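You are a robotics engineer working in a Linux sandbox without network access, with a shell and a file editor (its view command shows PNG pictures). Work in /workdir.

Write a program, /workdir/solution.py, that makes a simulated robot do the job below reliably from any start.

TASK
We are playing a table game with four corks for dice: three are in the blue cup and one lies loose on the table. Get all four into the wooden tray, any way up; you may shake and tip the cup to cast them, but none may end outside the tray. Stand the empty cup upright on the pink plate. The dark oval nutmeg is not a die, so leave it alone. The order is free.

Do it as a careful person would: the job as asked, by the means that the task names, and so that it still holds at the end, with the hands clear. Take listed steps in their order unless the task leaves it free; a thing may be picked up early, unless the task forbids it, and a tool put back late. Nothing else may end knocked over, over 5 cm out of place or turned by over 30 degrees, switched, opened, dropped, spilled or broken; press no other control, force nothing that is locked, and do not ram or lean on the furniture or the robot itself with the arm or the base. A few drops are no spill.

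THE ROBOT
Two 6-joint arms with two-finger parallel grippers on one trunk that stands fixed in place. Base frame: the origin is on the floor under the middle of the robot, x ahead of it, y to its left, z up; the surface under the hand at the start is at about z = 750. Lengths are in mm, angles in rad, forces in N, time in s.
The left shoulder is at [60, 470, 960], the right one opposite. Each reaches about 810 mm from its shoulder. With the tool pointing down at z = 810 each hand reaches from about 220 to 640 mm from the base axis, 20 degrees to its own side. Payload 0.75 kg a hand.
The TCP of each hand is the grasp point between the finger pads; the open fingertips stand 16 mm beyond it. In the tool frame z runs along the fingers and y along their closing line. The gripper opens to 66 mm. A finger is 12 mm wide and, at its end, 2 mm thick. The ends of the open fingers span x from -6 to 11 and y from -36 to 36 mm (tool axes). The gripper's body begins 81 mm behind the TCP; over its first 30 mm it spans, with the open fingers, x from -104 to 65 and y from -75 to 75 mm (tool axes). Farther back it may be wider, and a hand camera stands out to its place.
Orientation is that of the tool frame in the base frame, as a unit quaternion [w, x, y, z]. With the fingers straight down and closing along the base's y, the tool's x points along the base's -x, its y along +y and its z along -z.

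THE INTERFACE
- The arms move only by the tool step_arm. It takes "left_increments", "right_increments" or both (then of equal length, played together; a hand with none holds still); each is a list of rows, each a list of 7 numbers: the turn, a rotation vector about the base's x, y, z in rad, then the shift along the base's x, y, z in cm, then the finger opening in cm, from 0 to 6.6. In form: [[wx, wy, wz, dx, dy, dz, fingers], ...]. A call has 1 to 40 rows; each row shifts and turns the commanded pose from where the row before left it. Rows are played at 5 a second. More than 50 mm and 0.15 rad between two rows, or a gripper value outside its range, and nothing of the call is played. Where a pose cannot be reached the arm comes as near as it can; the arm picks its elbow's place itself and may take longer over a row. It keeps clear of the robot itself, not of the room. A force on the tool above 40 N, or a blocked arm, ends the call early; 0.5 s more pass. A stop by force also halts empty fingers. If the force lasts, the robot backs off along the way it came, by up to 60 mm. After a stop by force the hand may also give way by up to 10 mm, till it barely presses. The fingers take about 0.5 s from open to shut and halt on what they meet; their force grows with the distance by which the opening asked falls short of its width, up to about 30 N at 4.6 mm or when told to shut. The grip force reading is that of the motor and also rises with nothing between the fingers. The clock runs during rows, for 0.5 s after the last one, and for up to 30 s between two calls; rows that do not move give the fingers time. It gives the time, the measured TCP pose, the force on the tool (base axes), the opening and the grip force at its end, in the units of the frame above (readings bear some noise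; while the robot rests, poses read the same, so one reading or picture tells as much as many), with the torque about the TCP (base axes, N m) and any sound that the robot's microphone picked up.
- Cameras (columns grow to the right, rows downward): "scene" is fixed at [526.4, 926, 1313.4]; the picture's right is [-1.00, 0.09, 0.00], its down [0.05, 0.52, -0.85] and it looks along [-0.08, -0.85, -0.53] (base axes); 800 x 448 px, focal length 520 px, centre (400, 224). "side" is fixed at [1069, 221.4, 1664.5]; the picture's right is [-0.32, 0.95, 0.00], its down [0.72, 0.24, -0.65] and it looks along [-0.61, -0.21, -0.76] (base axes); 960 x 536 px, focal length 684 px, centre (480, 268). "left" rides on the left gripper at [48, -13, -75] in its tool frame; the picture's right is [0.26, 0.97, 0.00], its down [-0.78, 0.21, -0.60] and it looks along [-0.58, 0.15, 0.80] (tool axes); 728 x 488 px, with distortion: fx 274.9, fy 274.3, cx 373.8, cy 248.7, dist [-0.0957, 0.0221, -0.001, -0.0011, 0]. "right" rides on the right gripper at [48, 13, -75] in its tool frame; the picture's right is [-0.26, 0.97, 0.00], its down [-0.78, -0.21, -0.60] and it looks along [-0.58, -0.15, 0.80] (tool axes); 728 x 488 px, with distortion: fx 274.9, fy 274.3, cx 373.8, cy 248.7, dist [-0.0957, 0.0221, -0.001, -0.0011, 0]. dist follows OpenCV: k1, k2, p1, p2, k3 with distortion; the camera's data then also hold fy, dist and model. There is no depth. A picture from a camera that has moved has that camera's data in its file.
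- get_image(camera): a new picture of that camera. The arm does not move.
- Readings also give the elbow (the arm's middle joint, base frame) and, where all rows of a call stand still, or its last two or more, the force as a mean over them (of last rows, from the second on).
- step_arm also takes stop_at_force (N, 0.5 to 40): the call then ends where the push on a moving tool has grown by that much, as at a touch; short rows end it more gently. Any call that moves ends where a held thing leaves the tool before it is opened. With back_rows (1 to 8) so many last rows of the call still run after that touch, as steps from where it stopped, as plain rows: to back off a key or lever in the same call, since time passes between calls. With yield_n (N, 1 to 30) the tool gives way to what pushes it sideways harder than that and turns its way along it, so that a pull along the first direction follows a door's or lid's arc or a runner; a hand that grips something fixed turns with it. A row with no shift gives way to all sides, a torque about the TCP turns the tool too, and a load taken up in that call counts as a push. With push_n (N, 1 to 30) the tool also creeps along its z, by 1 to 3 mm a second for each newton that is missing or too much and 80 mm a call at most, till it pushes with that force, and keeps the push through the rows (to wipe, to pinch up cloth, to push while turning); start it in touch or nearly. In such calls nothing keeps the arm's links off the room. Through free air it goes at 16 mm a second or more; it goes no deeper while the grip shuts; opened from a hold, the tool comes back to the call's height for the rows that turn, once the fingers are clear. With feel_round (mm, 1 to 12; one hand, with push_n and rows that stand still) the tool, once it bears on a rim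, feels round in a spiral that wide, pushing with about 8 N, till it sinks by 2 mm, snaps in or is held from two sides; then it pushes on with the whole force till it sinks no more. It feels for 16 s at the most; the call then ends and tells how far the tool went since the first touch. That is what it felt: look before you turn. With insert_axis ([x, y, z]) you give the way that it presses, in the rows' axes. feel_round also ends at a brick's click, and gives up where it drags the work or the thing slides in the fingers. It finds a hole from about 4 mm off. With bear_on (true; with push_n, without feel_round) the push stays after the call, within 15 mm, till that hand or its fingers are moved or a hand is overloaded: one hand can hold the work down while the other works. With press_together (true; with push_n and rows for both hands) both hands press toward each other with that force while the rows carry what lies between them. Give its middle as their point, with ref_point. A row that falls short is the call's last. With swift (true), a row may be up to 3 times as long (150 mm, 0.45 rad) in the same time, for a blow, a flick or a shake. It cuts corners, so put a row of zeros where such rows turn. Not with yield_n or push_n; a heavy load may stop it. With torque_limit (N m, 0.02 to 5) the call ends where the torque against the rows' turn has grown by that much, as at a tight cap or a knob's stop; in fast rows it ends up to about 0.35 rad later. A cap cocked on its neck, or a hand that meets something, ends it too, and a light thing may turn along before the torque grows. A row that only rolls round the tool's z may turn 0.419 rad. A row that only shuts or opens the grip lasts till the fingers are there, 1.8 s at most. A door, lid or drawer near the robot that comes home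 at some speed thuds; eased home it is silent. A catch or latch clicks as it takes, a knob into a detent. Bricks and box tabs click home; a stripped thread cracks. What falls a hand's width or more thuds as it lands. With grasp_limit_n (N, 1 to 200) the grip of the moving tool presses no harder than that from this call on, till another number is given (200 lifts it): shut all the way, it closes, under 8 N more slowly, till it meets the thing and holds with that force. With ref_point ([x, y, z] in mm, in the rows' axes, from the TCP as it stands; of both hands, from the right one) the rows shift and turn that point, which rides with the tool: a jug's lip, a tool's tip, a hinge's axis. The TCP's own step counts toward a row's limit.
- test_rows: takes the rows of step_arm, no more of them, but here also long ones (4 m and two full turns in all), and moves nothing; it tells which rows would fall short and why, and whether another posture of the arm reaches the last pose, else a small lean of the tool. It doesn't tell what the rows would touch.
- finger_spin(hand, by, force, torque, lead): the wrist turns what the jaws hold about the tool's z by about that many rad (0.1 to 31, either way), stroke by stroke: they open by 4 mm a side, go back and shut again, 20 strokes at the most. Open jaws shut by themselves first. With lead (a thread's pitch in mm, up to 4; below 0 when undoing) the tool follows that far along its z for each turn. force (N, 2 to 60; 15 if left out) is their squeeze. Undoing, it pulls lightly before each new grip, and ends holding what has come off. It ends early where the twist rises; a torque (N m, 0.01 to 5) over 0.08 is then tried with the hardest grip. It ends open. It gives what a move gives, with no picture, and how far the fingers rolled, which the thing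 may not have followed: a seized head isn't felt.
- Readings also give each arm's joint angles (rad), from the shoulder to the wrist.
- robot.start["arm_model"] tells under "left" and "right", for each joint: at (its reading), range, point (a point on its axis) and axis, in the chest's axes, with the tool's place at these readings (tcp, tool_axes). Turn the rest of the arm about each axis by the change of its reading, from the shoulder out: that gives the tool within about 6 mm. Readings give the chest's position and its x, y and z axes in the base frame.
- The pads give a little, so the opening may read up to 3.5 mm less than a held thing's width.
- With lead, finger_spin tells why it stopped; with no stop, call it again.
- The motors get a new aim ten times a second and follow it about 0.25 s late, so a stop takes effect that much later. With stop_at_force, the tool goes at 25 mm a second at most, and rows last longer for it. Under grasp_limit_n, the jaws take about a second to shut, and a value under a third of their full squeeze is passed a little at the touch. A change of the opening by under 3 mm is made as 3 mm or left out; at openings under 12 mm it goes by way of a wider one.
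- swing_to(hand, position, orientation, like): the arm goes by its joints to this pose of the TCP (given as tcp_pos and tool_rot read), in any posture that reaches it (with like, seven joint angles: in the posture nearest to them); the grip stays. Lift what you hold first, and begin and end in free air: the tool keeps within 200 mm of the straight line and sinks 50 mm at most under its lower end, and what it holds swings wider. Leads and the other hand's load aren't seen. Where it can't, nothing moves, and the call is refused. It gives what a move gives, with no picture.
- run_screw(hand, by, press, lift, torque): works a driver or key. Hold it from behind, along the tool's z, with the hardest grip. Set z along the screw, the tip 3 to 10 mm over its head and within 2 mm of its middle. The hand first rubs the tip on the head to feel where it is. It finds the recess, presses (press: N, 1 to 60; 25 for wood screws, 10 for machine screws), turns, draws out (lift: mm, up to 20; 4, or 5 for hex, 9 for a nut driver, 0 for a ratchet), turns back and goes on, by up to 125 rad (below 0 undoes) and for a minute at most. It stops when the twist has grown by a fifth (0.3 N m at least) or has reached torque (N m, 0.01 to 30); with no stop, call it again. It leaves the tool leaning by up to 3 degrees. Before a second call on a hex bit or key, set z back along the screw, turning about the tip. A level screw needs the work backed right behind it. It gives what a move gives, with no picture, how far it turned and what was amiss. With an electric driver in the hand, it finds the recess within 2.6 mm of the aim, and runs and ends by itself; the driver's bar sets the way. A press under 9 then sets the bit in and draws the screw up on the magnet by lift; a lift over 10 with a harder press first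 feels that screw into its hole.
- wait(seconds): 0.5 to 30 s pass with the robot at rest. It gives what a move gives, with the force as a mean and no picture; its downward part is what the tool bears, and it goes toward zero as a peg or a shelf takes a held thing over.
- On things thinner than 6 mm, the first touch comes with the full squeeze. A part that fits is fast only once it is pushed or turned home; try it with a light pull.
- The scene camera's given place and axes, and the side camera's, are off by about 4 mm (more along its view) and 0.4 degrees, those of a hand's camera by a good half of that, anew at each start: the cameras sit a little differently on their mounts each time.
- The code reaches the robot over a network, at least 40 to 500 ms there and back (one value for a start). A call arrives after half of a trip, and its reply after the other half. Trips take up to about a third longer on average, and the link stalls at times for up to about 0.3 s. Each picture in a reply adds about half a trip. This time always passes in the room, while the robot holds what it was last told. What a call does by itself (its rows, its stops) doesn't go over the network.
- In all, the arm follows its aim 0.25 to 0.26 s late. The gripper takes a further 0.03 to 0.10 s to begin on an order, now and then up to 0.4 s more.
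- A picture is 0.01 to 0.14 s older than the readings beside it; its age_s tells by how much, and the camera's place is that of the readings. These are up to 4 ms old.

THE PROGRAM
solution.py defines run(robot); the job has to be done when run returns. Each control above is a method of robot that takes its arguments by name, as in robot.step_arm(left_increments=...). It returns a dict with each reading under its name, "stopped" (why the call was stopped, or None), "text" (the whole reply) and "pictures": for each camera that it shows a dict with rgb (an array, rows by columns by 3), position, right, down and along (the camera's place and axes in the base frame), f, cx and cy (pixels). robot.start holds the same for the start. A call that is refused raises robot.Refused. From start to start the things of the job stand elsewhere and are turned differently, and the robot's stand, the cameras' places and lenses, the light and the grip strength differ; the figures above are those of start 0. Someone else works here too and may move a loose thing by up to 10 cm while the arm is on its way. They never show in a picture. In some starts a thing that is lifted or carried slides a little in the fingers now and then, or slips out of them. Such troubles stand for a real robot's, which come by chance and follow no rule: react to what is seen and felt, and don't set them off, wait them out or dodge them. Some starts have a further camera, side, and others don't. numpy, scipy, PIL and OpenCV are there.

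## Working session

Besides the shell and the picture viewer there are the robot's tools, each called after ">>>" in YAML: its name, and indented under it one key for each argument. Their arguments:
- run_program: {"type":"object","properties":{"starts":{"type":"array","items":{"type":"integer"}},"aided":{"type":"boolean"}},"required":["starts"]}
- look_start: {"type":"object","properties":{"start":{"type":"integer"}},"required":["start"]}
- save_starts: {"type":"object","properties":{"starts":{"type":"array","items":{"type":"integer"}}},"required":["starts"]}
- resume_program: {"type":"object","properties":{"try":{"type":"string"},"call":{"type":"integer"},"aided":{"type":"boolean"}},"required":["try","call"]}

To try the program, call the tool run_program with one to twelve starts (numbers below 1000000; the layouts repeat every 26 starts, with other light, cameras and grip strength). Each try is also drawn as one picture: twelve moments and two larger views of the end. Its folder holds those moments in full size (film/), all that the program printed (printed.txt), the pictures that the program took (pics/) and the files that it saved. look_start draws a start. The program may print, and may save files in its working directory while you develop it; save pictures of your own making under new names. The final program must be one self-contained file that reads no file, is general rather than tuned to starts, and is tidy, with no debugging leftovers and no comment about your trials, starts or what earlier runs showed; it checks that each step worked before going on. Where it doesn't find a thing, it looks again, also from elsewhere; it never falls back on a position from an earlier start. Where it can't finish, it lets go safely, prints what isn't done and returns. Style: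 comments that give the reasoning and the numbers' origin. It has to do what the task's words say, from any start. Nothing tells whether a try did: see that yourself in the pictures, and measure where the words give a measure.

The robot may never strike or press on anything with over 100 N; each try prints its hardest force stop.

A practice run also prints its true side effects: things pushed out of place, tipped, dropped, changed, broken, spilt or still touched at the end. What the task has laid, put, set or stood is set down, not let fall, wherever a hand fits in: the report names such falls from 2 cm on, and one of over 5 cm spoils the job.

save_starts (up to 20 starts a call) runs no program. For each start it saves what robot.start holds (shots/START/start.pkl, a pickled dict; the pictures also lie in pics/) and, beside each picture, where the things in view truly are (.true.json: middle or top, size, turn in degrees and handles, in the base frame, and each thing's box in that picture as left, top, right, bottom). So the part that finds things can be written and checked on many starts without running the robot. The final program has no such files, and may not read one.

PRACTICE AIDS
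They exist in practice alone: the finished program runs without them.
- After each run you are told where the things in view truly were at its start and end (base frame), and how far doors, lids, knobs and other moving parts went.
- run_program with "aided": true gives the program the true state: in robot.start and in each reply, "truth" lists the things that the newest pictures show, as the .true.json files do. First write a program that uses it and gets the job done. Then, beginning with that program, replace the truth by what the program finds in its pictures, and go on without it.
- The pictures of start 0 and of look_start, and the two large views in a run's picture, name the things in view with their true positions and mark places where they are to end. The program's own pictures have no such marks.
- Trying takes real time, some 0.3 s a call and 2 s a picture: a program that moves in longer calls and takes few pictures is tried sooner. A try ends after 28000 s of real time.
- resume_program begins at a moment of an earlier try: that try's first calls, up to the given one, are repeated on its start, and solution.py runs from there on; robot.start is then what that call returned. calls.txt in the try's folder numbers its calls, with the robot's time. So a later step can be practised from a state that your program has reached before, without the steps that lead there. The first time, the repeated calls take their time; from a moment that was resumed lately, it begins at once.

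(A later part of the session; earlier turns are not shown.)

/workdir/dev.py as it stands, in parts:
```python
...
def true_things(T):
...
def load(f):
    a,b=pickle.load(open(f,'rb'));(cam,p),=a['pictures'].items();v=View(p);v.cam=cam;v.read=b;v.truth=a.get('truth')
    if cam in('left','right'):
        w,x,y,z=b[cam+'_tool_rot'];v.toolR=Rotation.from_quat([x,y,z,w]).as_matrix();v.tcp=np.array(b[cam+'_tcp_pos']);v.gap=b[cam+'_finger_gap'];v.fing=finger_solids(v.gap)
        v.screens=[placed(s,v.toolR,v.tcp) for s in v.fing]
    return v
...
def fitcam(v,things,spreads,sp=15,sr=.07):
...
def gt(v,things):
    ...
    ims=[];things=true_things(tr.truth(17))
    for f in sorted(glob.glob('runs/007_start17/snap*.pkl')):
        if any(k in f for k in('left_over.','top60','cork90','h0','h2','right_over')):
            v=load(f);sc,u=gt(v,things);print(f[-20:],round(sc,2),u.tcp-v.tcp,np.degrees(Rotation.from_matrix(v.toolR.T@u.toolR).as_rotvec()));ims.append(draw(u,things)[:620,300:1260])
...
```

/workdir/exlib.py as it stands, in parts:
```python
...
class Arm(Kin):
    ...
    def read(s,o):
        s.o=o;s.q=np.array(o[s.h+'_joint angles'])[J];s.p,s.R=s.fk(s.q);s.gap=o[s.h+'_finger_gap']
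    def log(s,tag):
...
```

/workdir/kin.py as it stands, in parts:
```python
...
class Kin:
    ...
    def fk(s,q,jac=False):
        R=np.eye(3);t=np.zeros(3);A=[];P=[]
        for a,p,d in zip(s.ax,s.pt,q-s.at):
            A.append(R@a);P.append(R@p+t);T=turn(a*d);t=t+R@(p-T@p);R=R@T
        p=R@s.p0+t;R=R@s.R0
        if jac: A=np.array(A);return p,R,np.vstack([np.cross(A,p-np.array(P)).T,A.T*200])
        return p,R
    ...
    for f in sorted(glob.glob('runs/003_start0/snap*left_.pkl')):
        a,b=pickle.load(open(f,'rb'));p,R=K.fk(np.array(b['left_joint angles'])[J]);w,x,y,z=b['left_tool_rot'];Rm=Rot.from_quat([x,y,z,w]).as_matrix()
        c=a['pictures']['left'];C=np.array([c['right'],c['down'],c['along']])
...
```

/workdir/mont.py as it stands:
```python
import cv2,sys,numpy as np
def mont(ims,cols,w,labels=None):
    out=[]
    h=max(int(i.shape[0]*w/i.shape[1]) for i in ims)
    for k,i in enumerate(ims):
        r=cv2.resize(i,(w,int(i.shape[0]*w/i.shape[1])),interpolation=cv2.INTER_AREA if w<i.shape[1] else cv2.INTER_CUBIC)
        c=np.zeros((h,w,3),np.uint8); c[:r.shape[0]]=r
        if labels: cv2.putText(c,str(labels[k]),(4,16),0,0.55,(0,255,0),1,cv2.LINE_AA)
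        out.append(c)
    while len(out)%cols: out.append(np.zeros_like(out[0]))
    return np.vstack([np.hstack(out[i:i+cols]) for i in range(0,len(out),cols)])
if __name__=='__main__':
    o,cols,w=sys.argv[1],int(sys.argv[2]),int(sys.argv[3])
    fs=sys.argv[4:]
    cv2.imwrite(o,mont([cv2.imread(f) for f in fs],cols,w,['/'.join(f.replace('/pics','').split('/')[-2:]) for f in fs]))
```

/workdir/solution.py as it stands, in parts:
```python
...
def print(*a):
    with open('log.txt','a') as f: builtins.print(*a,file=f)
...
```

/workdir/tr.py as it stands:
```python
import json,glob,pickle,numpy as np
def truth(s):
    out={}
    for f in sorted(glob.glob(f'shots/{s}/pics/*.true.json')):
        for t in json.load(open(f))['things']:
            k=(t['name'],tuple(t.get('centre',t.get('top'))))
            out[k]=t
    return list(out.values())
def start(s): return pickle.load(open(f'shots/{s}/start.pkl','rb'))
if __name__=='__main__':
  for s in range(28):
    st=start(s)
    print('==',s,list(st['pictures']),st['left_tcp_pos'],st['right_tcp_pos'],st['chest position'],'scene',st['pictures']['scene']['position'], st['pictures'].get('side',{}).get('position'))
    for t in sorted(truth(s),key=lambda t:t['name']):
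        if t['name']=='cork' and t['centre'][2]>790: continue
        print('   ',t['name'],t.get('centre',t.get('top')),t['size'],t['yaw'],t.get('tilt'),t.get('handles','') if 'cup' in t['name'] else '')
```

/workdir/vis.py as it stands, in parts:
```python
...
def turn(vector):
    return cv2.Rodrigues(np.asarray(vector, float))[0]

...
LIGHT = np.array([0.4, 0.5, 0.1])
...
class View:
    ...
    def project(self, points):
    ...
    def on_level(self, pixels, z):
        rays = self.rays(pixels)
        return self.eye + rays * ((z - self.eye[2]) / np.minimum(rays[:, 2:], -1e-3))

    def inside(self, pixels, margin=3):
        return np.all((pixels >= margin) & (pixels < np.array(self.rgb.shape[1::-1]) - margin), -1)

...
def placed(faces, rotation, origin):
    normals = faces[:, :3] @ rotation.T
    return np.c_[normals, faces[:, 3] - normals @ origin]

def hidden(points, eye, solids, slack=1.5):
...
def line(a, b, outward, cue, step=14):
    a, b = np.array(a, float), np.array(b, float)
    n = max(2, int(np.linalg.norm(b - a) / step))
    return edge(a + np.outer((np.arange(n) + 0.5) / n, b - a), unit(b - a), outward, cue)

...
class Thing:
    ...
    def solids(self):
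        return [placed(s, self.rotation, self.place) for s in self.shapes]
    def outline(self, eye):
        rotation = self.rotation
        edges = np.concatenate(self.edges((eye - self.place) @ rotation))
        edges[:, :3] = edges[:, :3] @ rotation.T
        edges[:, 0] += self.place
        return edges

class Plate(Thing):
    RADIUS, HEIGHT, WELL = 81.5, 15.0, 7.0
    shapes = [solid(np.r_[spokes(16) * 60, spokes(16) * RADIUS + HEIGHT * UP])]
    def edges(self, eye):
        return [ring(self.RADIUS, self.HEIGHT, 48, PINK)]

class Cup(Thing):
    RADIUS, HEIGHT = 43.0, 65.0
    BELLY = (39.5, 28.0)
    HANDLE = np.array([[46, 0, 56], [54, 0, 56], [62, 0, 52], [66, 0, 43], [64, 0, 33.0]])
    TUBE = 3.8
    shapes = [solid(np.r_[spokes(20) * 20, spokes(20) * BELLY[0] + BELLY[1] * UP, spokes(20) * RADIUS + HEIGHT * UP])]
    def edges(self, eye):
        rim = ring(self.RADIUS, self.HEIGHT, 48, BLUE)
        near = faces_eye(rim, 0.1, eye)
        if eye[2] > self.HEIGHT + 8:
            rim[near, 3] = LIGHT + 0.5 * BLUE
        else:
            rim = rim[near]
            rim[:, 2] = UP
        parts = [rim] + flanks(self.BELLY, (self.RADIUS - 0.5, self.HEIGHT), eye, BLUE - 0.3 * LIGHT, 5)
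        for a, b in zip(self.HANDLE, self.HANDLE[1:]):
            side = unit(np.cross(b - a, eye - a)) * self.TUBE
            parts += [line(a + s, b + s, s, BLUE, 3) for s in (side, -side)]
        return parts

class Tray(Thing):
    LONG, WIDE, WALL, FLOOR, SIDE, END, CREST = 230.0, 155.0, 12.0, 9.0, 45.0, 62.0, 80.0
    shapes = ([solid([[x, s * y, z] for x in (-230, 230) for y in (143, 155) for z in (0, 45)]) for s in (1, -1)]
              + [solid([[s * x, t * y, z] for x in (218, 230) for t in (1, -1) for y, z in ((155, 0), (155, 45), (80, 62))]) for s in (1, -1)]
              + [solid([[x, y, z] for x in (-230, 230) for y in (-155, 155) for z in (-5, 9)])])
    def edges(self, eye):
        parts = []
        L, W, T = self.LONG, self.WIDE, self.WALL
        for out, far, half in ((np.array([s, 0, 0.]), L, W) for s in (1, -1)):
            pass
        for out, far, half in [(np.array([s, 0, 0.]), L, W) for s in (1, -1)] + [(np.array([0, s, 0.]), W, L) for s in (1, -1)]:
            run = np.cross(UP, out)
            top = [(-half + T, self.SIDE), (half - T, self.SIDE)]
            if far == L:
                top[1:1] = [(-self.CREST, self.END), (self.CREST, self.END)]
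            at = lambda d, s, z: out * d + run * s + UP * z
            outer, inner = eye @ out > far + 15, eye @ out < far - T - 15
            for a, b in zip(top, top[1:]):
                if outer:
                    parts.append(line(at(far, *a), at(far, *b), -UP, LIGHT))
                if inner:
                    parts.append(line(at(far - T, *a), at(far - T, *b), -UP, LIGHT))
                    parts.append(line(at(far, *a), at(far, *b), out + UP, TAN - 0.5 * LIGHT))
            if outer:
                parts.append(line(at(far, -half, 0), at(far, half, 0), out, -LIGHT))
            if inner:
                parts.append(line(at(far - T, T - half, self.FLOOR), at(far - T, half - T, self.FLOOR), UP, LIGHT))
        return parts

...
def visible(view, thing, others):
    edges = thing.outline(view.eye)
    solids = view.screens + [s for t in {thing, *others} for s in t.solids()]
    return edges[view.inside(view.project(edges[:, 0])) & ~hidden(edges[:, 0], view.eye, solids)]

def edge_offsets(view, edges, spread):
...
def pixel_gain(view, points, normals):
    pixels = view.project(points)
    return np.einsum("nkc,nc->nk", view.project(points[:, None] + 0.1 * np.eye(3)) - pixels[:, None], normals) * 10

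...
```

View /workdir/v/a.jpg

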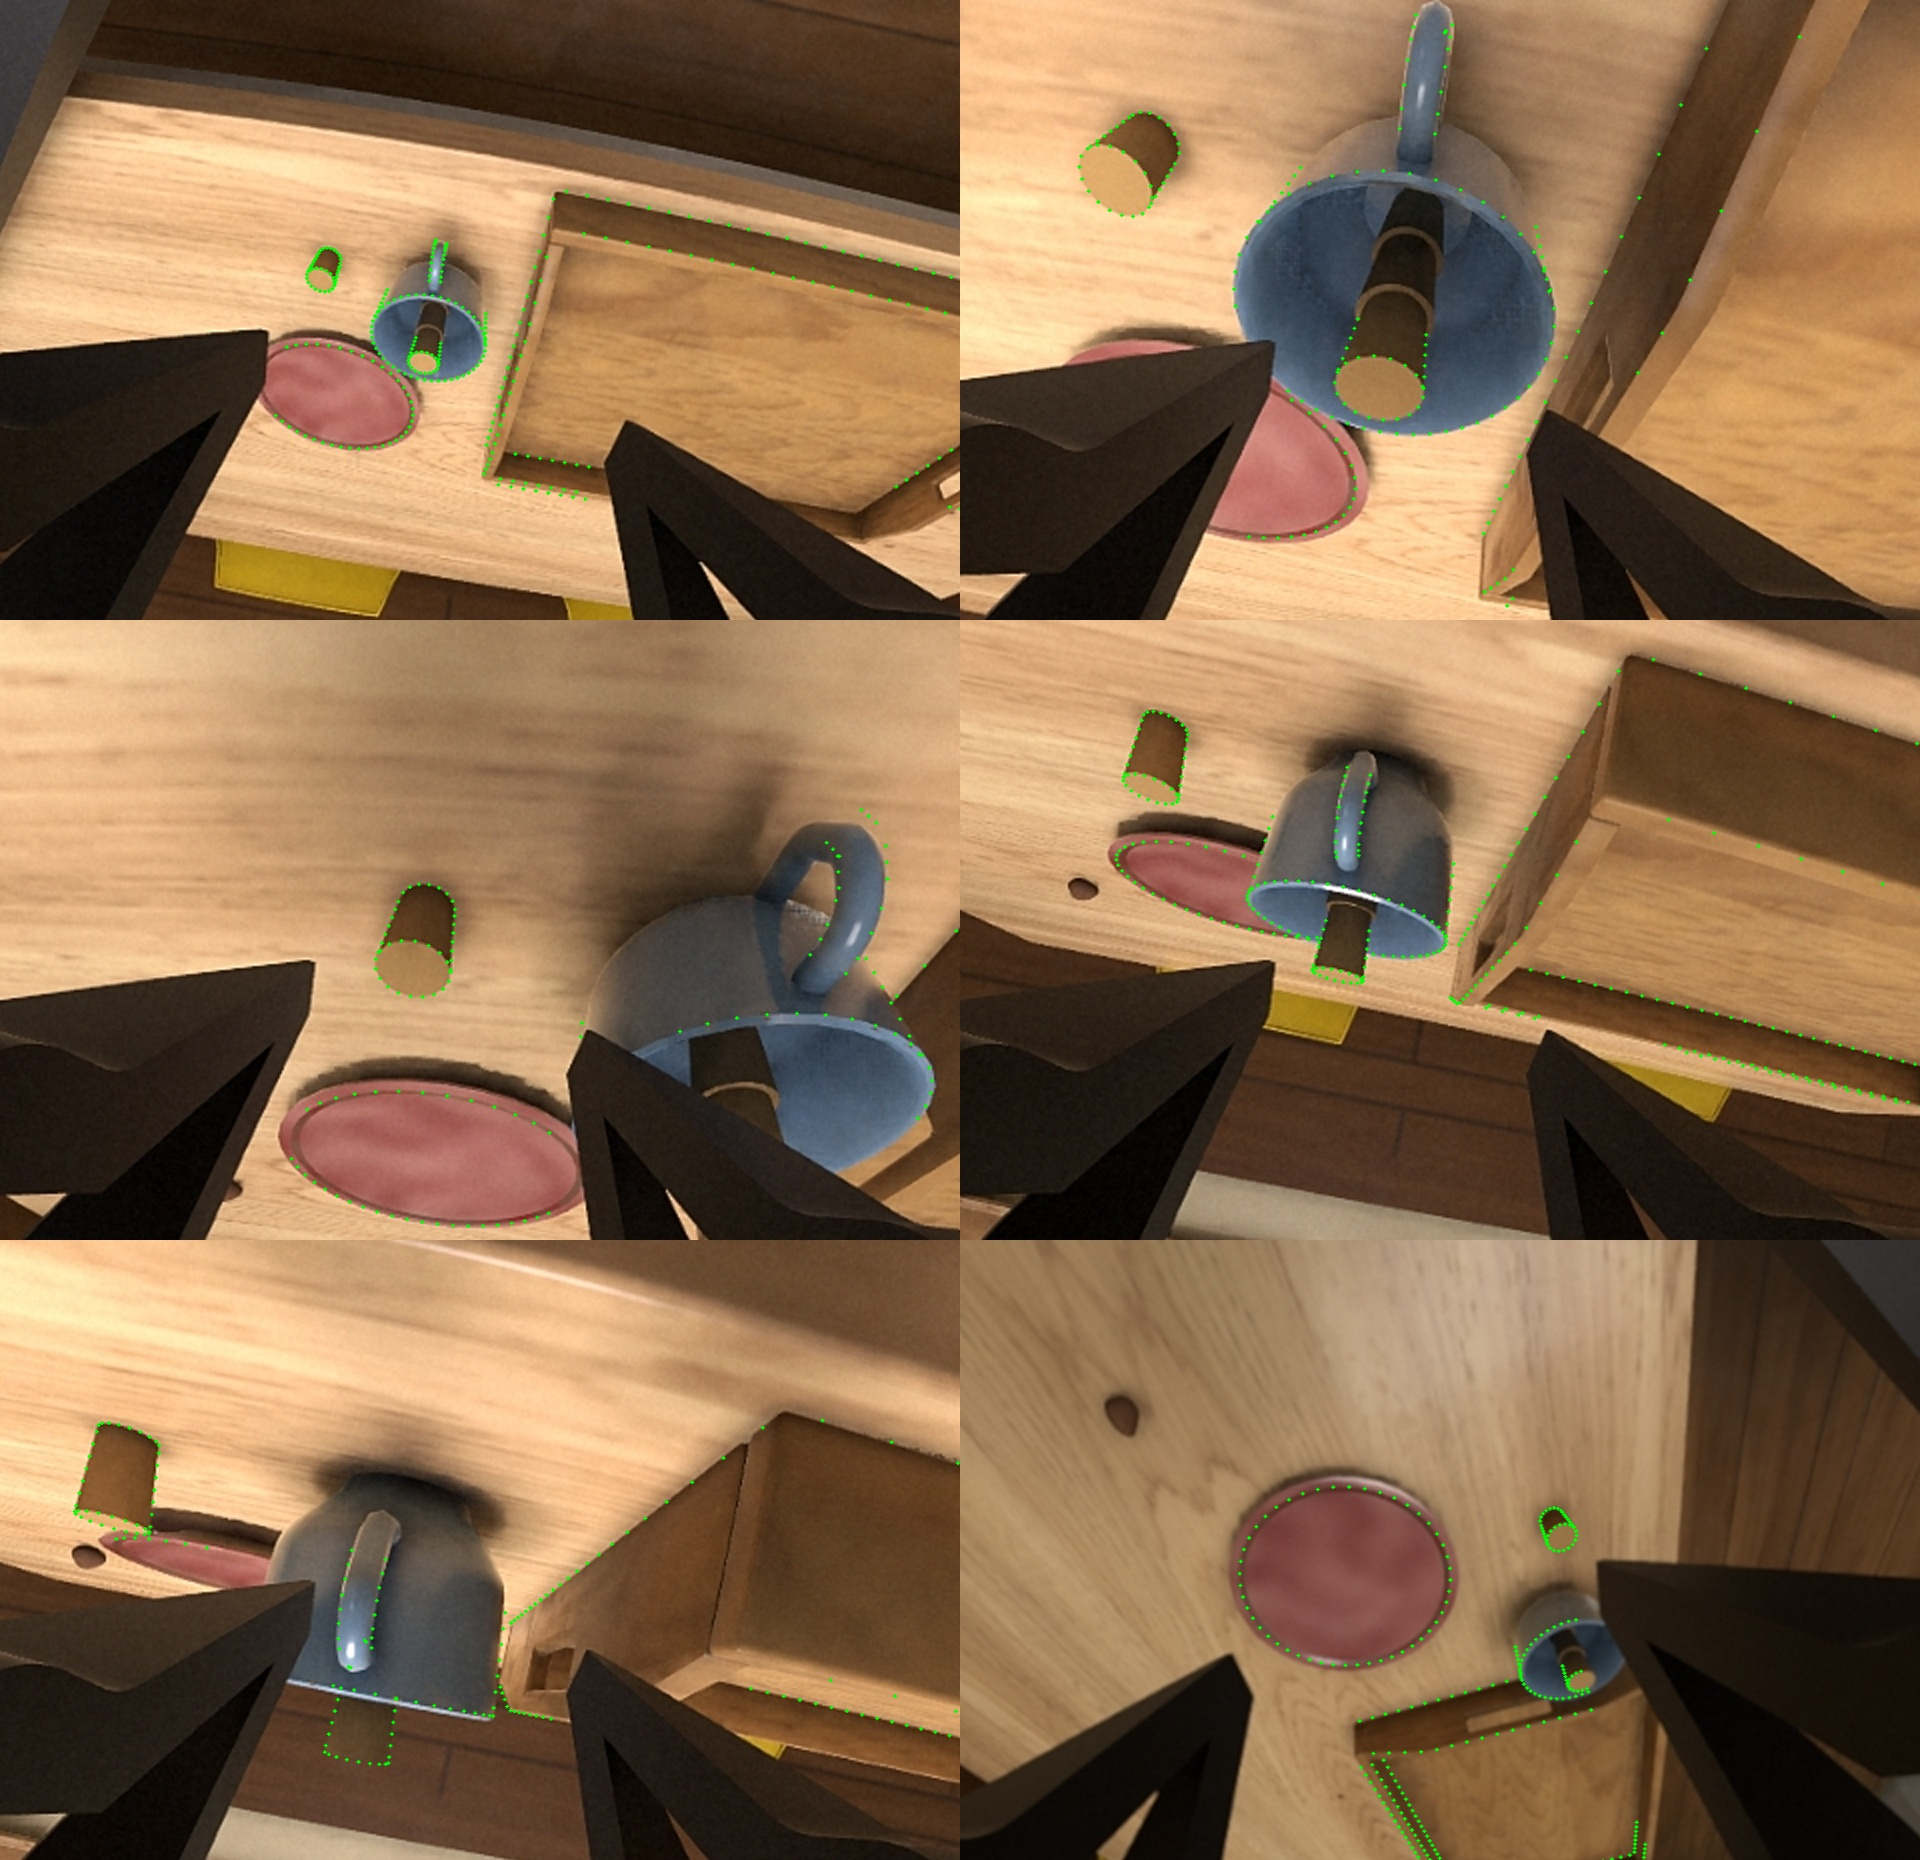

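```bash
cd /workdir && cat > cal.py <<'E'
from dev import *
import copy
Plate.RADIUS=86;Plate.HEIGHT=14;Cup.BELLY=np.array([38.,28]);Cup.HANDLE=np.array([[46, 0, 56], [54, 0, 56], [62, 0, 51], [66, 0, 43], [63, 0, 33.0]])
V=[]
for d in sorted(glob.glob('runs/007_start*')):
    s=int(d.split('start')[1]);things=true_things(tr.truth(s))
    for f in sorted(glob.glob(d+'/snap*.pkl')):
        if any(k in f for k in('left_over.','top','cork','h0','h1','h2','right_over','left_tray.')):
            v=load(f);sc,u=gt(v,things);V.append([s,f,v,u,things,sc])
PAR=[(Plate,'RADIUS',None),(Plate,'HEIGHT',None),(Cup,'RADIUS',None),(Cup,'HEIGHT',None),(Cup,'BELLY',0),(Cup,'TUBE',None)]+[(Cup,'HANDLE',(i,k)) for i,k in((0,2),(1,2),(2,2),(3,0),(4,0))]+[(Tray,k,None) for k in 'LONG WIDE WALL FLOOR SIDE END CREST'.split()]+[(Cork,k,None) for k in('WIDE','NARROW','HALF')]
def add(p,d):
    c,n,i=p
    if i is None:setattr(c,n,getattr(c,n)+d)
    else:getattr(c,n)[i]+=d
for it in range(5):
    H=np.eye(len(PAR))*.5;G=np.zeros(len(PAR))
    for r in V:
        s,f,v,u,things,sc=r;r[5]=fitcam(u,things,[3,2,2])
        rows=[]
        for t in things:
            e=t.outline(u.eye);m=u.inside(u.project(e[:,0]))&~hidden(e[:,0],u.eye,u.screens+[x for k in things for x in k.solids()])
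            if m.sum()<2:continue
            n,o,b=edge_offsets(u,e[m],2.5);g=pixel_gain(u,e[m,0],n);D=np.zeros((m.sum(),len(PAR)))
            for k,p in enumerate(PAR):
                if isinstance(t,p[0]):
                    add(p,1e-4);e2=t.outline(u.eye);add(p,-1e-4)
                    if e2.shape==e.shape:D[:,k]=np.sum((e2-e)[m,0]*g,1)*1e4
            rows.append(np.c_[o,np.clip(b/.1,0,1)**2/(1+(o/1.5)**2)**2,-g,-np.cross(e[m,0]-u.eye,g),D])
        A=np.concatenate(rows);o,w,Jm=A[:,0],A[:,1],A[:,2:];h=Jm.T@(Jm*w[:,None]);g=Jm.T@(w*o);K=h[6:,:6]@np.linalg.inv(h[:6,:6])
        H+=h[6:,6:]-K@h[:6,6:];G+=g[6:]-K@g[:6]
    d=np.linalg.solve(H,G)
    for p,x in zip(PAR,d):add(p,x*1.3)
print([(p[0].__name__,p[1],p[2],round(float(getattr(p[0],p[1]) if p[2] is None else getattr(p[0],p[1])[p[2]]),1)) for p in PAR])
out={}
for s,f,v,u,things,sc in V:
    out[f]=(u.eye,u.axes,u.tcp,u.toolR)
    if s in(1,2,3,7,14,24):
        a=np.arctan2(v.tcp[1]-(470 if v.cam=='left' else -470),v.tcp[0]-60);Z=turn([0,0,-a])
        print(s,f.split('_')[-1][:-4],v.cam[0],round(sc,2),Z@(u.tcp-v.tcp),np.degrees(Rotation.from_matrix(v.toolR.T@u.toolR).as_rotvec()),np.round(np.degrees(v.read[v.cam+'_joint angles'][5])))
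print(sorted(round(r[5],2) for r in V)[:10])
pickle.dump(out,open('gt.pkl','wb'))
E
time python3 cal.py
```

```text
[('Plate', 'RADIUS', None, 88.3), ('Plate', 'HEIGHT', None, 13.2), ('Cup', 'RADIUS', None, 42.8), ('Cup', 'HEIGHT', None, 65.7), ('Cup', 'BELLY', 0, 35.2), ('Cup', 'TUBE', None, 3.4), ('Cup', 'HANDLE', (0, 2), 57.6), ('Cup', 'HANDLE', (1, 2), 57.5), ('Cup', 'HANDLE', (2, 2), 53.2), ('Cup', 'HANDLE', (3, 0), 63.5), ('Cup', 'HANDLE', (4, 0), 60.2), ('Tray', 'LONG', None, 229.2), ('Tray', 'WIDE', None, 153.7), ('Tray', 'WALL', None, 9.7), ('Tray', 'FLOOR', None, 8.8), ('Tray', 'SIDE', None, 43.3), ('Tray', 'END', None, 60.6), ('Tray', 'CREST', None, 81.6), ('Cork', 'WIDE', None, 11.0), ('Cork', 'NARROW', None, 8.7), ('Cork', 'HALF', None, 13.8)]
1 over l 0.76 [-2.5  3.9  0.7] [-0.1  1.7 -1.3] 60.0
1 tray l 0.8 [-1.1  1.2  0. ] [-0.3  1.6 -1.2] 63.0
1 top130 l 0.67 [-2.1  2.2 -0.7] [-0.3  1.7 -1.3] 53.0
1 top60 l 0.64 [-2.4  1.4 -0.8] [-0.6  1.7 -1.3] 46.0
1 cork170 l 0.74 [-2.6  2.1 -0.7] [-0.3  1.7 -1.4] 39.0
1 cork90 l 0.7 [-2.2  1.9 -2. ] [-0.4  1.5 -1.4] 31.0
1 h0 l 0.73 [-0.2  1.8 -4.2] [-0.2  1.7 -1.4] -23.0
1 h1 l 0.71 [-0.2  1.2 -4.8] [-0.3  1.6 -1.4] -32.0
1 h2 l 0.56 [ 0.   0.8 -5.1] [-0.3  1.7 -1.5] -35.0
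1 over r 0.69 [-1.4 -0.5  1.4] [ 0.8 -0.2 -2.9] 74.0
14 over l 0.74 [-2.4 -0.4  6.5] [ 2.5 -2.   1.5] 60.0
14 tray l 0.8 [-1.9 -1.1  3.4] [ 2.  -1.9  1.8] 63.0
14 top130 l 0.75 [-0.7 -0.3  5.1] [ 2.2 -2.   1.3] 54.0
14 top60 l 0.73 [-0.8 -0.3  5.1] [ 2.1 -2.1  1.1] 48.0
14 cork170 l 0.77 [ 0.  -0.2  6.5] [ 2.  -2.2  1. ] 45.0
14 cork90 l 0.68 [0.4 0.5 6.7] [ 2.3 -1.9  0.7] 39.0
14 h0 l 0.7 [-1.9  8.   6.6] [-1.3 -1.8  0.6] -22.0
14 h1 l 0.7 [-2.1  8.8  6.5] [-1.7 -1.8  0.9] -31.0
14 h2 l 0.45 [-2.9  9.1  3.9] [-1.9 -2.4  1.1] -34.0
14 over r 0.81 [ 2.8 -5.1  2.6] [1.5 0.  0.2] 75.0
2 over l 0.78 [-2.4 -1.7  1.8] [ 0.7 -1.3 -2. ] 60.0
2 tray l 0.75 [-2.4 -1.   2.1] [ 0.5 -1.  -1.9] 64.0
2 top130 l 0.69 [-2.5 -2.3  1.9] [ 0.6 -1.3 -2.1] 52.0
2 top60 l 0.7 [-2.8 -2.2  3. ] [ 0.9 -1.1 -2.4] 46.0
2 cork170 l 0.79 [-2.4 -1.7  2.1] [ 0.9 -1.6 -2. ] 36.0
2 cork90 l 0.82 [-2.  -2.   2.5] [ 0.8 -1.5 -2.1] 27.0
2 h0 l 0.69 [-1.3 -1.3  2.1] [ 0.  -1.1 -2.3] -23.0
2 h1 l 0.66 [-2.3 -1.   2.3] [ 0.2 -1.1 -2.1] -33.0
2 h2 l 0.51 [-2.9 -1.5  2.1] [ 0.1 -1.3 -2.3] -35.0
2 over r 0.73 [2.  2.4 4.8] [-0.8 -2.2  1.4] 74.0
24 over l 0.76 [3.5 2.6 1.1] [-2.3  0.6  0.7] 60.0
24 tray l 0.78 [ 1.1 -1.7  2.3] [-3.1  0.2  0.6] 64.0
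24 top130 l 0.69 [ 3.  -3.  -0.4] [-2.3  0.8  0.8] 52.0
24 top60 l 0.74 [ 2.8 -4.6 -1. ] [-2.2  0.8  0.8] 46.0
24 cork170 l 0.78 [ 3.9 -4.2 -1.7] [-1.7  0.5  1.3] 37.0
24 cork90 l 0.78 [ 3.7 -5.8 -1.6] [-1.1  0.6  1.5] 29.0
24 h0 l 0.73 [  2.9 -15.2  -1. ] [2.1 0.7 1.6] -24.0
24 h1 l 0.68 [  2.8 -17.1  -1. ] [2.5 0.7 1.3] -33.0
24 h2 l 0.52 [  2.9 -17.9  -1.6] [2.7 0.6 1.2] -35.0
24 over r 0.67 [ 5.5 14.2  4.8] [-2.4 -4.6  1.7] 75.0
3 over l 0.75 [6.4 2.3 1.2] [-4.7  0.2  4.1] 60.0
3 tray l 0.74 [ 4.6 -2.9  2.2] [-5.3 -0.2  3.8] 64.0
3 top130 l 0.71 [ 5.4 -5.  -0.8] [-4.5 -0.   4.6] 52.0
3 top60 l 0.72 [ 4.9 -7.6 -0.9] [-3.9  0.1  5.2] 45.0
3 cork170 l 0.73 [ 6.9 -5.9 -2.4] [-3.4  0.4  5.6] 40.0
3 cork90 l 0.79 [ 5.8 -8.8 -2.8] [-2.7  0.7  5.8] 33.0
3 h0 l 0.22 [12.2  9.5 -7.1] [-0.7  0.7  4.2] -24.0
3 h1 l 0.23 [12.6  6.9 -4.3] [-0.9  0.5  2.8] -32.0
3 h2 l 0.16 [-8.2 -5.7  8.7] [0.4 1.2 2. ] -36.0
3 over r 0.62 [-1.3  2.1  6.7] [-1.3 -1.1 -3.1] 74.0
7 over l 0.72 [-3.3 -1.   6.7] [ 1.2 -1.  -0.6] 60.0
7 tray l 0.75 [-1.9 -0.9  4.7] [ 0.9 -0.6 -0.2] 64.0
7 top130 l 0.68 [-1.3 -3.6  6.5] [ 0.9 -0.8 -0.7] 53.0
7 top60 l 0.68 [-1.6 -3.9  6.4] [ 0.8 -0.9 -0.8] 48.0
7 cork170 l 0.79 [-0.8 -3.2  7.9] [ 1.  -1.  -0.8] 38.0
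7 cork90 l 0.78 [ 0.3 -4.1  6.1] [ 0.7 -1.1 -0.8] 30.0
7 h0 l 0.68 [-3.1 -0.8  5.5] [-0.5 -1.  -1.1] -23.0
7 h1 l 0.67 [-2.8 -0.4  4.7] [-0.7 -1.  -0.9] -31.0
7 h2 l 0.41 [-2.9 -0.7  1.7] [-0.7 -1.6 -0.4] -34.0
7 over r 0.68 [-2.4  1.   3.7] [-1.6 -1.   5. ] 75.0
[np.float64(0.16), np.float64(0.22), np.float64(0.23), np.float64(0.41), np.float64(0.45), np.float64(0.45), np.float64(0.51), np.float64(0.52), np.float64(0.52), np.float64(0.52)]
real	1m50.759s
user	1m50.187s
sys	0m0.536s
```

```bash
cd /workdir && python3 - <<'E'
s=open('vis.py').read()
s=s.replace("81.5, 15.0, 7.0","88.0, 13.5, 7.0").replace("43.0, 65.0","42.8, 65.7").replace("(39.5, 28.0)","(36.5, 28.0)").replace("TUBE = 3.8","TUBE = 3.4")
s=s.replace("[[46, 0, 56], [54, 0, 56], [62, 0, 52], [66, 0, 43], [64, 0, 33.0]]","[[46, 0, 57.5], [54, 0, 57.5], [62, 0, 53], [64.5, 0, 43], [60, 0, 33.0]]")
s=s.replace("230.0, 155.0, 12.0, 9.0, 45.0, 62.0, 80.0","229.2, 153.8, 9.8, 9.0, 43.3, 60.7, 81.0").replace("(143, 155)","(144, 154)").replace("(0, 45)","(0, 43)").replace("(218, 230)","(219, 229)").replace("((155, 0), (155, 45), (80, 62))","((154, 0), (154, 43), (81, 61))")
open('vis.py','w').write(s)
E
cat > cal2.py <<'E'
from dev import *
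from kin import Kin,J
G=pickle.load(open('gt.pkl','rb'))
for d in sorted(glob.glob('runs/007_start*')):
    s=int(d.split('start')[1]);K=Kin(tr.start(s),'left');A=[];B=[];things=true_things(tr.truth(s));pr=[]
    for f in sorted(G):
        if not f.startswith(d+'/') or 'right' in f or (s==3 and '_h' in f):continue
        v=load(f);eye,axes,tcp,R=G[f];p,R0,Jm=K.fk(np.array(v.read['left_joint angles'])[J],True)
        A.append(np.c_[Jm,np.r_[R0,np.zeros((3,3))],np.r_[np.zeros((3,3)),R0*200],np.r_[np.eye(3),np.zeros((3,3))]]);B.append(np.r_[tcp-v.tcp,200*Rotation.from_matrix(R@v.toolR.T).as_rotvec()])
        if 'cork170' in f or 'tray' in f:
            v.eye,v.axes=eye,axes;v.screens=[placed(x,R,tcp) for x in v.fing];pl=[t for t in things if isinstance(t,Plate)][0];e=visible(v,pl,things);n,o,b=edge_offsets(v,e,3);g=pixel_gain(v,e[:,0],n)
            pr.append(np.linalg.lstsq(np.c_[g[:,:2],np.sum(g*e[:,2],1)],o,rcond=None)[0])
    A=np.vstack(A);B=np.concatenate(B)
    o=[]
    for sig in ([.01]*3+[.05]*3+[10]*3+[.005]*3+[.01]*3,[.01]*3+[.05]*3+[10]*3+[.005]*3+[4]*3):
        x=np.linalg.solve(A.T@A+np.diag(1/np.array(sig)**2),A.T@B);o.append((A@x-B).reshape(-1,6).std(0))
    print(s,np.degrees(x[:6]),x[6:9],x[12:],'res',o[0],o[1],'plate',pr[0],pr[1])
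E
python3 cal2.py
```

```text
1 [ 0.1  0.4 -0.6 -0.1  1.9  1.6] [-0.1  0.7 -1.9] [ 2.9 -0.  -0.3] res [0.5 0.7 0.4 0.3 0.4 0.4] [0.4 0.5 0.3 0.3 0.4 0.4] plate [-0.3  1.   0.2] [0.3 1.8 0.7]
10 [ 0.3  0.4  0.1 -1.5 -0.4 -0.3] [ 5.2  0.3 -6. ] [ 1.7 -2.3  1.5] res [0.7 0.8 0.7 1.1 0.9 0.8] [0.6 0.5 0.7 1.  0.9 0.7] plate [ 1.7  0.9 -0. ] [ 0.6 -0.4  0.4]
14 [-0.4 -0.2 -0.2  2.5 -1.6 -3.2] [ 3.   3.6 -2.3] [-3.   1.7 -0.5] res [0.7 1.  1.3 0.7 1.1 0.6] [0.8 0.8 1.2 0.7 1.  0.5] plate [-1.   1.7  0.5] [-0.1 -0.2  0.2]
17 [-0.3  0.2 -0.4  3.   2.4 -2.8] [-0.7  6.3 -1.1] [6.2 2.3 0.7] res [1.1 1.2 0.6 0.5 0.4 0.8] [0.8 0.7 0.5 0.6 0.4 0.9] plate [-0.1  1.   0.2] [-0.3  0.8 -0.1]
18 [-0.1 -0.3  0.   1.  -0.4  0.3] [0.4 2.1 1.2] [ 0.1 -0.7  1.7] res [0.8 0.5 1.  0.6 0.7 0.5] [0.7 0.5 1.  0.6 0.7 0.5] plate [-1.   1.3  0.9] [-0.3 -0.5  0.1]
2 [ 0.1 -0.1  0.1  0.3 -1.2  1.9] [ 4.5 -0.2 -0. ] [-1.4  1.   2. ] res [0.5 0.6 0.4 0.7 0.5 0.6] [0.5 0.5 0.3 0.7 0.5 0.6] plate [0.2 0.9 0. ] [0.7 2.1 2.5]
21 [ 0.5  0.2 -0.2 -2.1  0.6  1.7] [-0.7 -1.4  0.6] [ 1.  -1.4  0.4] res [0.6 0.4 0.4 0.3 0.3 0.3] [0.5 0.3 0.4 0.3 0.2 0.3] plate [-0.4  1.   0.4] [ 5.   2.  -5.3]
22 [-0.2  0.5 -0.7  1.1  0.5 -0.3] [ 1.6 -2.3  2. ] [3.9 4.7 0.9] res [1.5 0.8 1.  0.2 1.  0.4] [0.6 0.3 1.  0.2 1.  0.4] plate [ 0.1 -1.4  1.1] [-0.2  0.9  0.3]
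24 [ 0.9  0.5 -0.5 -3.3  0.6  2. ] [-1.1 -0.6 -1.2] [-0.6 -3.9  0.3] res [1.1 0.7 0.7 0.5 0.8 0.6] [0.7 0.6 0.8 0.5 0.8 0.6] plate [-0.4  0.9  0.3] [1.5 4.5 4.8]
3 [ 1.3  0.7 -0.6 -6.1  0.1  0.2] [ 1.  -6.9 -2. ] [ 1.4 -5.4  0.5] res [1.4 1.  1.1 0.6 1.  0.2] [0.7 0.7 1.  0.6 0.9 0.3] plate [-3.9 -0.1  3.8] [-2.   0.2 -0.3]
5 [ 0.   0.7 -0.6 -0.  -0.3  1.7] [-4.5 -4.9 -0.6] [0.7 3.8 1.7] res [1.3 0.5 1.8 0.4 1.  0.2] [0.7 0.4 1.7 0.4 1.  0.2] plate [-0.6 -0.1  1.1] [0.3 0.3 0.2]
7 [ 0.1 -0.  -0.7  0.9 -0.3  0.1] [ 0.2  0.6 -4.8] [-2.4  2.5 -3. ] res [0.9 1.3 1.2 0.5 1.2 0.7] [0.9 0.8 1.2 0.5 1.2 0.7] plate [-2.7  1.2  1.5] [1.3 2.9 2.9]
```

```bash
cd /workdir && cat > e2.py <<'E'
from dev import *
import json
# mean picture per gap, and triangulation help
S={}
for f in glob.glob('runs/007_*/snap_left*_left_*.pkl'):
    a,b=pickle.load(open(f,'rb'));S.setdefault(int(round(b['left_finger_gap']/2)*2),[]).append(a['pictures']['left']['rgb'].max(2))
print({k:len(v) for k,v in S.items()})
v=load('runs/007_start17/snap_left01_left_over.pkl');ims=[]
for g in (66,50,22,0):
    m=np.percentile(np.array(S[g]),70,axis=0).astype(np.uint8);im=cv2.cvtColor((255*(m/255)**.5).astype(np.uint8),cv2.COLOR_GRAY2BGR)
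    for s in(1,-1):
        for col,P in (((0,255,0),[[6,0,16],[11,0,-10],[16,0,-40],[20,0,-60]]),((0,0,255),[[-6,0,16],[-14,0,-10],[-22,0,-40],[-28,0,-60]]),((255,0,0),[[6,3,16],[11,14,-10],[16,30,-35],[20,40,-55]])):
            P=np.array(P,float);P[:,1]=s*(P[:,1]+g/2);p=v.project(P@v.toolR.T+v.tcp)
            cv2.polylines(im,[p.astype(np.int32)],False,col,1)
            for q in p:cv2.circle(im,tuple(q.astype(int)),3,col,-1)
    ims.append(im)
cv2.imwrite('v/a.jpg',mont(ims,2,728))
T=[]
for d in sorted(glob.glob('runs/007_*')):
    a,b=pickle.load(open(glob.glob(d+'/*top130*')[0],'rb'));m=a['pictures']['left']['rgb'].max(2)<60
    n,l=cv2.connectedComponents(cv2.morphologyEx(m.astype(np.uint8),cv2.MORPH_OPEN,np.ones((3,3))));r=[]
    for seed,dirn in(((200,250),(.7,-.7)),((260,470),(-.5,-.85))):
        y,x=np.nonzero((l==l[seed])&(np.abs(np.arange(728)-seed[1])<90)&(np.abs(np.arange(488)-seed[0])<70)[:,None]);k=np.argmax(x*dirn[0]+y*dirn[1]);r+=[x[k],y[k]]
    T.append(r)
print(np.array(T).T)
# platform front edge from side pictures
v=View(tr.start(0)['pictures']['side'])
for z in (890,900,912):print(z,v.on_level(np.array([[231,111.],[879,261]]),z))
print(v.on_level(np.array([[236,136.],[866,282]]),850))
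E
python3 e2.py
```

```text
{50: 108, 0: 24, 66: 12, 22: 12}
[[308 309 305 301 304 305 305 307 309 308 304 311]
 [175 176 178 171 168 181 173 182 174 170 167 176]
 [446 438 442 443 445 439 443 446 447 445 451 446]
 [209 209 212 206 203 214 208 217 208 204 201 210]]
890 [[ 228.6 -546.4  890. ]
 [ 239.7  574.   890. ]]
900 [[ 239.5 -536.5  900. ]
 [ 250.4  569.4  900. ]]
912 [[ 252.5 -524.6  912. ]
 [ 263.3  564.   912. ]]
[[ 248.9 -535.8  850. ]
 [ 248.9  571.5  850. ]]
```

View /workdir/v/a.jpg

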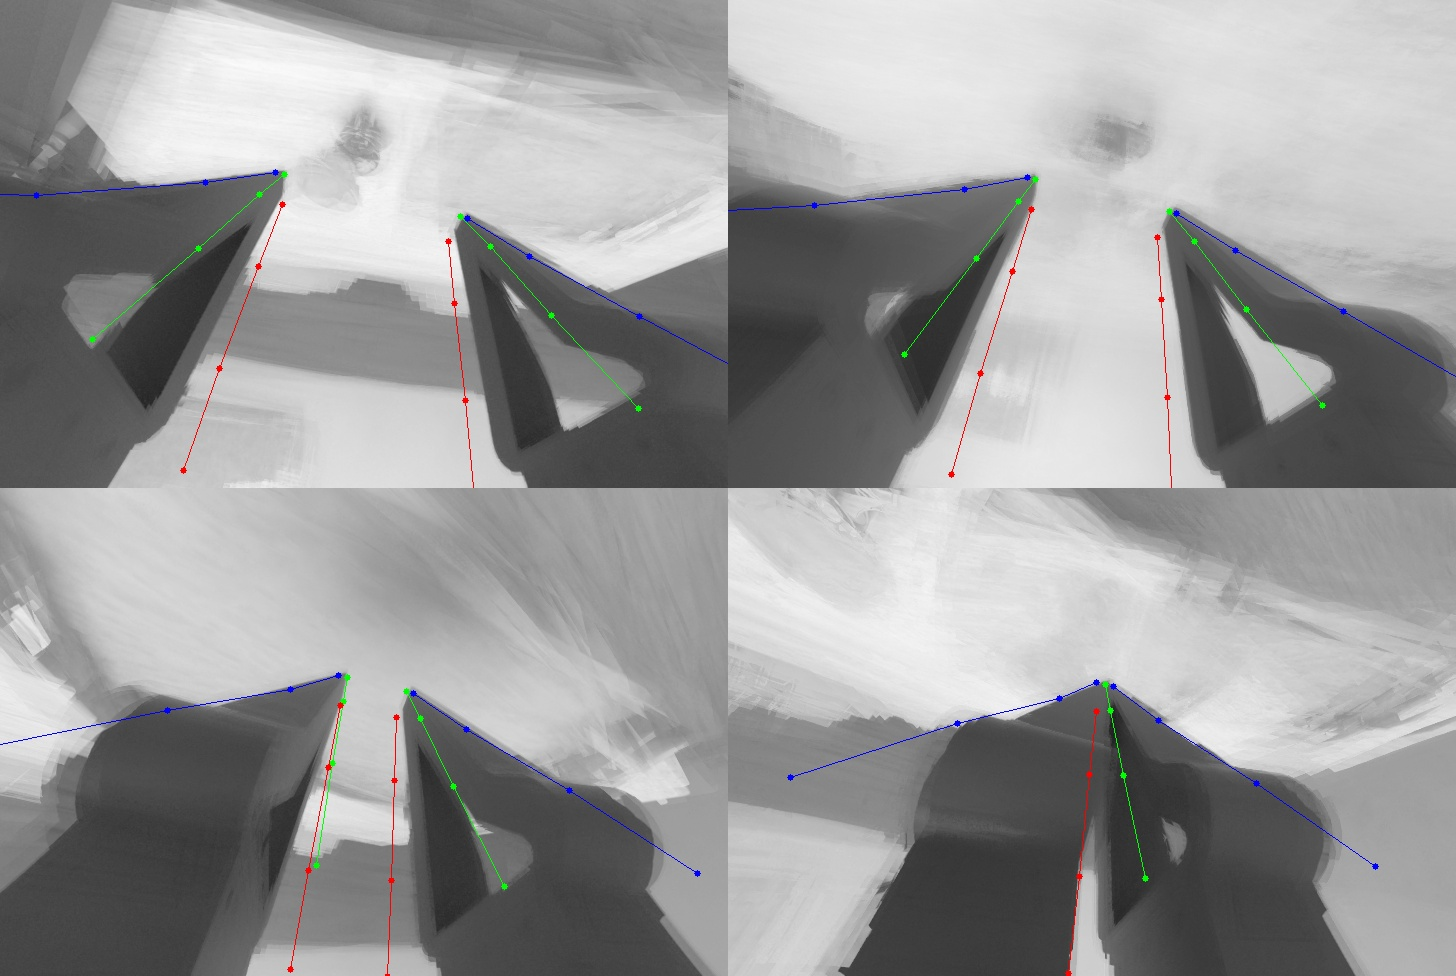

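```bash
cd /workdir && cat > cal3.py <<'E'
from dev import *
# params: xa,xb,y0,z0,yo, xc,yc, xd,yd
P=np.array([6,-3,1,16,3, 12,16, -16,2.])
def fing(P,gap):
    xa,xb,y0,z0,yo,xc,yc,xd,yd=P;o=[]
    for s in(1,-1):
        at=lambda x,y,z:[x,s*(gap/2+y),z]
        o+=[line(at(xa,yo,z0),at(xc,yc,-15),[1,s,.5],-LIGHT,2.37)[1:12],line(at(xb,y0,z0),at(xd,yd,-30),[0,-s,0],-LIGHT,3.13)[1:14]]
    return np.concatenate(o)
D={}
for s in range(40):
    st=tr.start(s)
    for h in('left','right'):
        D[s,h]=[(st['pictures'][h],st)]
for f in glob.glob('runs/007_*/snap_left*_left_*.pkl'):
    if '_h' in f or 'plate' in f:continue
    a,b=pickle.load(open(f,'rb'));D[int(f.split('start')[1].split('/')[0]),'left'].append((a['pictures']['left'],b))
M={}
for h in('left','right'):
    E=[];A=[]
    for s in range(40):
        p,b=D[s,h][0];w,x,y,z=b[h+'_tool_rot'];R=Rotation.from_quat([x,y,z,w]).as_matrix();v=View(p);E.append((v.eye-b[h+'_tcp_pos'])@R);A.append(v.axes@R)
    M[h]=np.mean(E,0),np.mean(A,0);print(h,M[h][0].round(2).tolist(),np.std(E,0),M[h][1].round(4).tolist())
V={}
for k,l in D.items():
    V[k]=[]
    for p,b in l:
        v=View(p);v.eye,v.axes=M[k[1]];v.gap=b[k[1]+'_finger_gap'];V[k].append(v)
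sh={k:np.zeros(3) for k in V};P0=P.copy()
for sp in(10,8,6,4,3,2,2,2):
    H=np.eye(len(P))*.3;G=.3*(P0-P);res=[]
    for k,l in V.items():
        h=np.zeros((12,12));h[:3,:3]=np.eye(3)/9;g=np.zeros(12);g[:3]=-sh[k]/9
        for v in l:
            e=fing(P,v.gap);e0=e.copy();e[:,0]+=sh[k];n,o,b=edge_offsets(v,e,sp);gn=pixel_gain(v,e[:,0],n)
            Jm=np.c_[gn,np.array([np.sum((fing(P+1e-4*d,v.gap)-e0)[:,0]*gn,1)*1e4 for d in np.eye(len(P))]).T];w=np.clip(b/.2,0,1)**2/(1+(o/sp)**2)**2
            h+=Jm.T@(Jm*w[:,None]);g+=Jm.T@(w*o);res.append(o)
        K=np.linalg.inv(h[:3,:3]);H+=h[3:,3:]-h[3:,:3]@K@h[:3,3:];G+=g[3:]-h[3:,:3]@K@g[:3];l[0].st=K,h,g
    d=np.linalg.solve(H,G);P=P+d
    for k,l in V.items():K,h,g=l[0].st;sh[k]=sh[k]+K@(g[:3]-h[:3,3:]@d)
    print(sp,P,np.median(np.abs(np.concatenate(res))).round(2))
for h in('left','right'):
    S=np.array([sh[k] for k in sh if k[1]==h]);print(S.mean(0),S.std(0),(S@M[h][1].T).std(0),np.abs(S).max(0))
print([ (k[0],sh[k]) for k in sh if len(V[k])>1])
E
python3 cal3.py
```

```text
left [47.62, -12.61, -74.37] [0.4 0.5 0.2] [[0.256, 0.9667, -0.0003], [-0.7757, 0.2052, -0.5969], [-0.5769, 0.1531, 0.8024]]
right [47.61, 12.73, -74.12] [0.8 0.9 0.2] [[-0.256, 0.9667, 0.0006], [-0.7756, -0.2051, -0.597], [-0.577, -0.1533, 0.8022]]
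10 [  8.5  -3.7   1.2  15.9   1.4  14.4  15.2 -18.4   4.5] 4.6
8 [  8.6  -3.7   1.1  15.9   1.5  14.7  15.1 -19.9   5.5] 0.61
6 [  8.6  -3.6   1.1  15.8   1.5  14.8  15.1 -20.1   5.6] 0.43
4 [  8.6  -3.1   0.8  15.7   1.4  14.8  14.9 -19.6   5.3] 0.41
3 [  8.7  -2.5   0.4  15.4   1.3  14.8  14.7 -18.7   4.9] 0.35
2 [  8.8  -1.9   0.1  15.2   1.2  14.9  14.4 -18.1   4.5] 0.29
2 [  8.8  -1.8   0.   15.1   1.1  14.9  14.3 -17.9   4.4] 0.27
2 [  8.8  -1.8   0.   15.1   1.1  14.9  14.3 -17.8   4.4] 0.27
[-0.2 -0.  -0. ] [1.9 1.6 2.4] [1.5 1.7 2.6] [4.3 3.4 9.3]
[ 0.5  0.5 -0. ] [1.7 1.3 1.8] [1.2 1.1 2.3] [4.5 3.2 4.9]
[(1, array([-0.6,  1.1,  0.7])), (2, array([-3.4, -0.6,  0.3])), (3, array([ 1.1, -0.3, -0.2])), (5, array([ 3.8,  0.9, -1.2])), (7, array([-1.1,  1.5,  0.8])), (10, array([-3.1, -0.3,  4.1])), (14, array([-1.4, -1. , -1.1])), (17, array([ 0.5, -1. , -0.3])), (18, array([ 2.2, -1.1, -1.3])), (21, array([ 0.3, -0.7, -1.3])), (22, array([-1.8,  0.5, -3.6])), (24, array([ 0.6,  0.5, -2. ]))]
```

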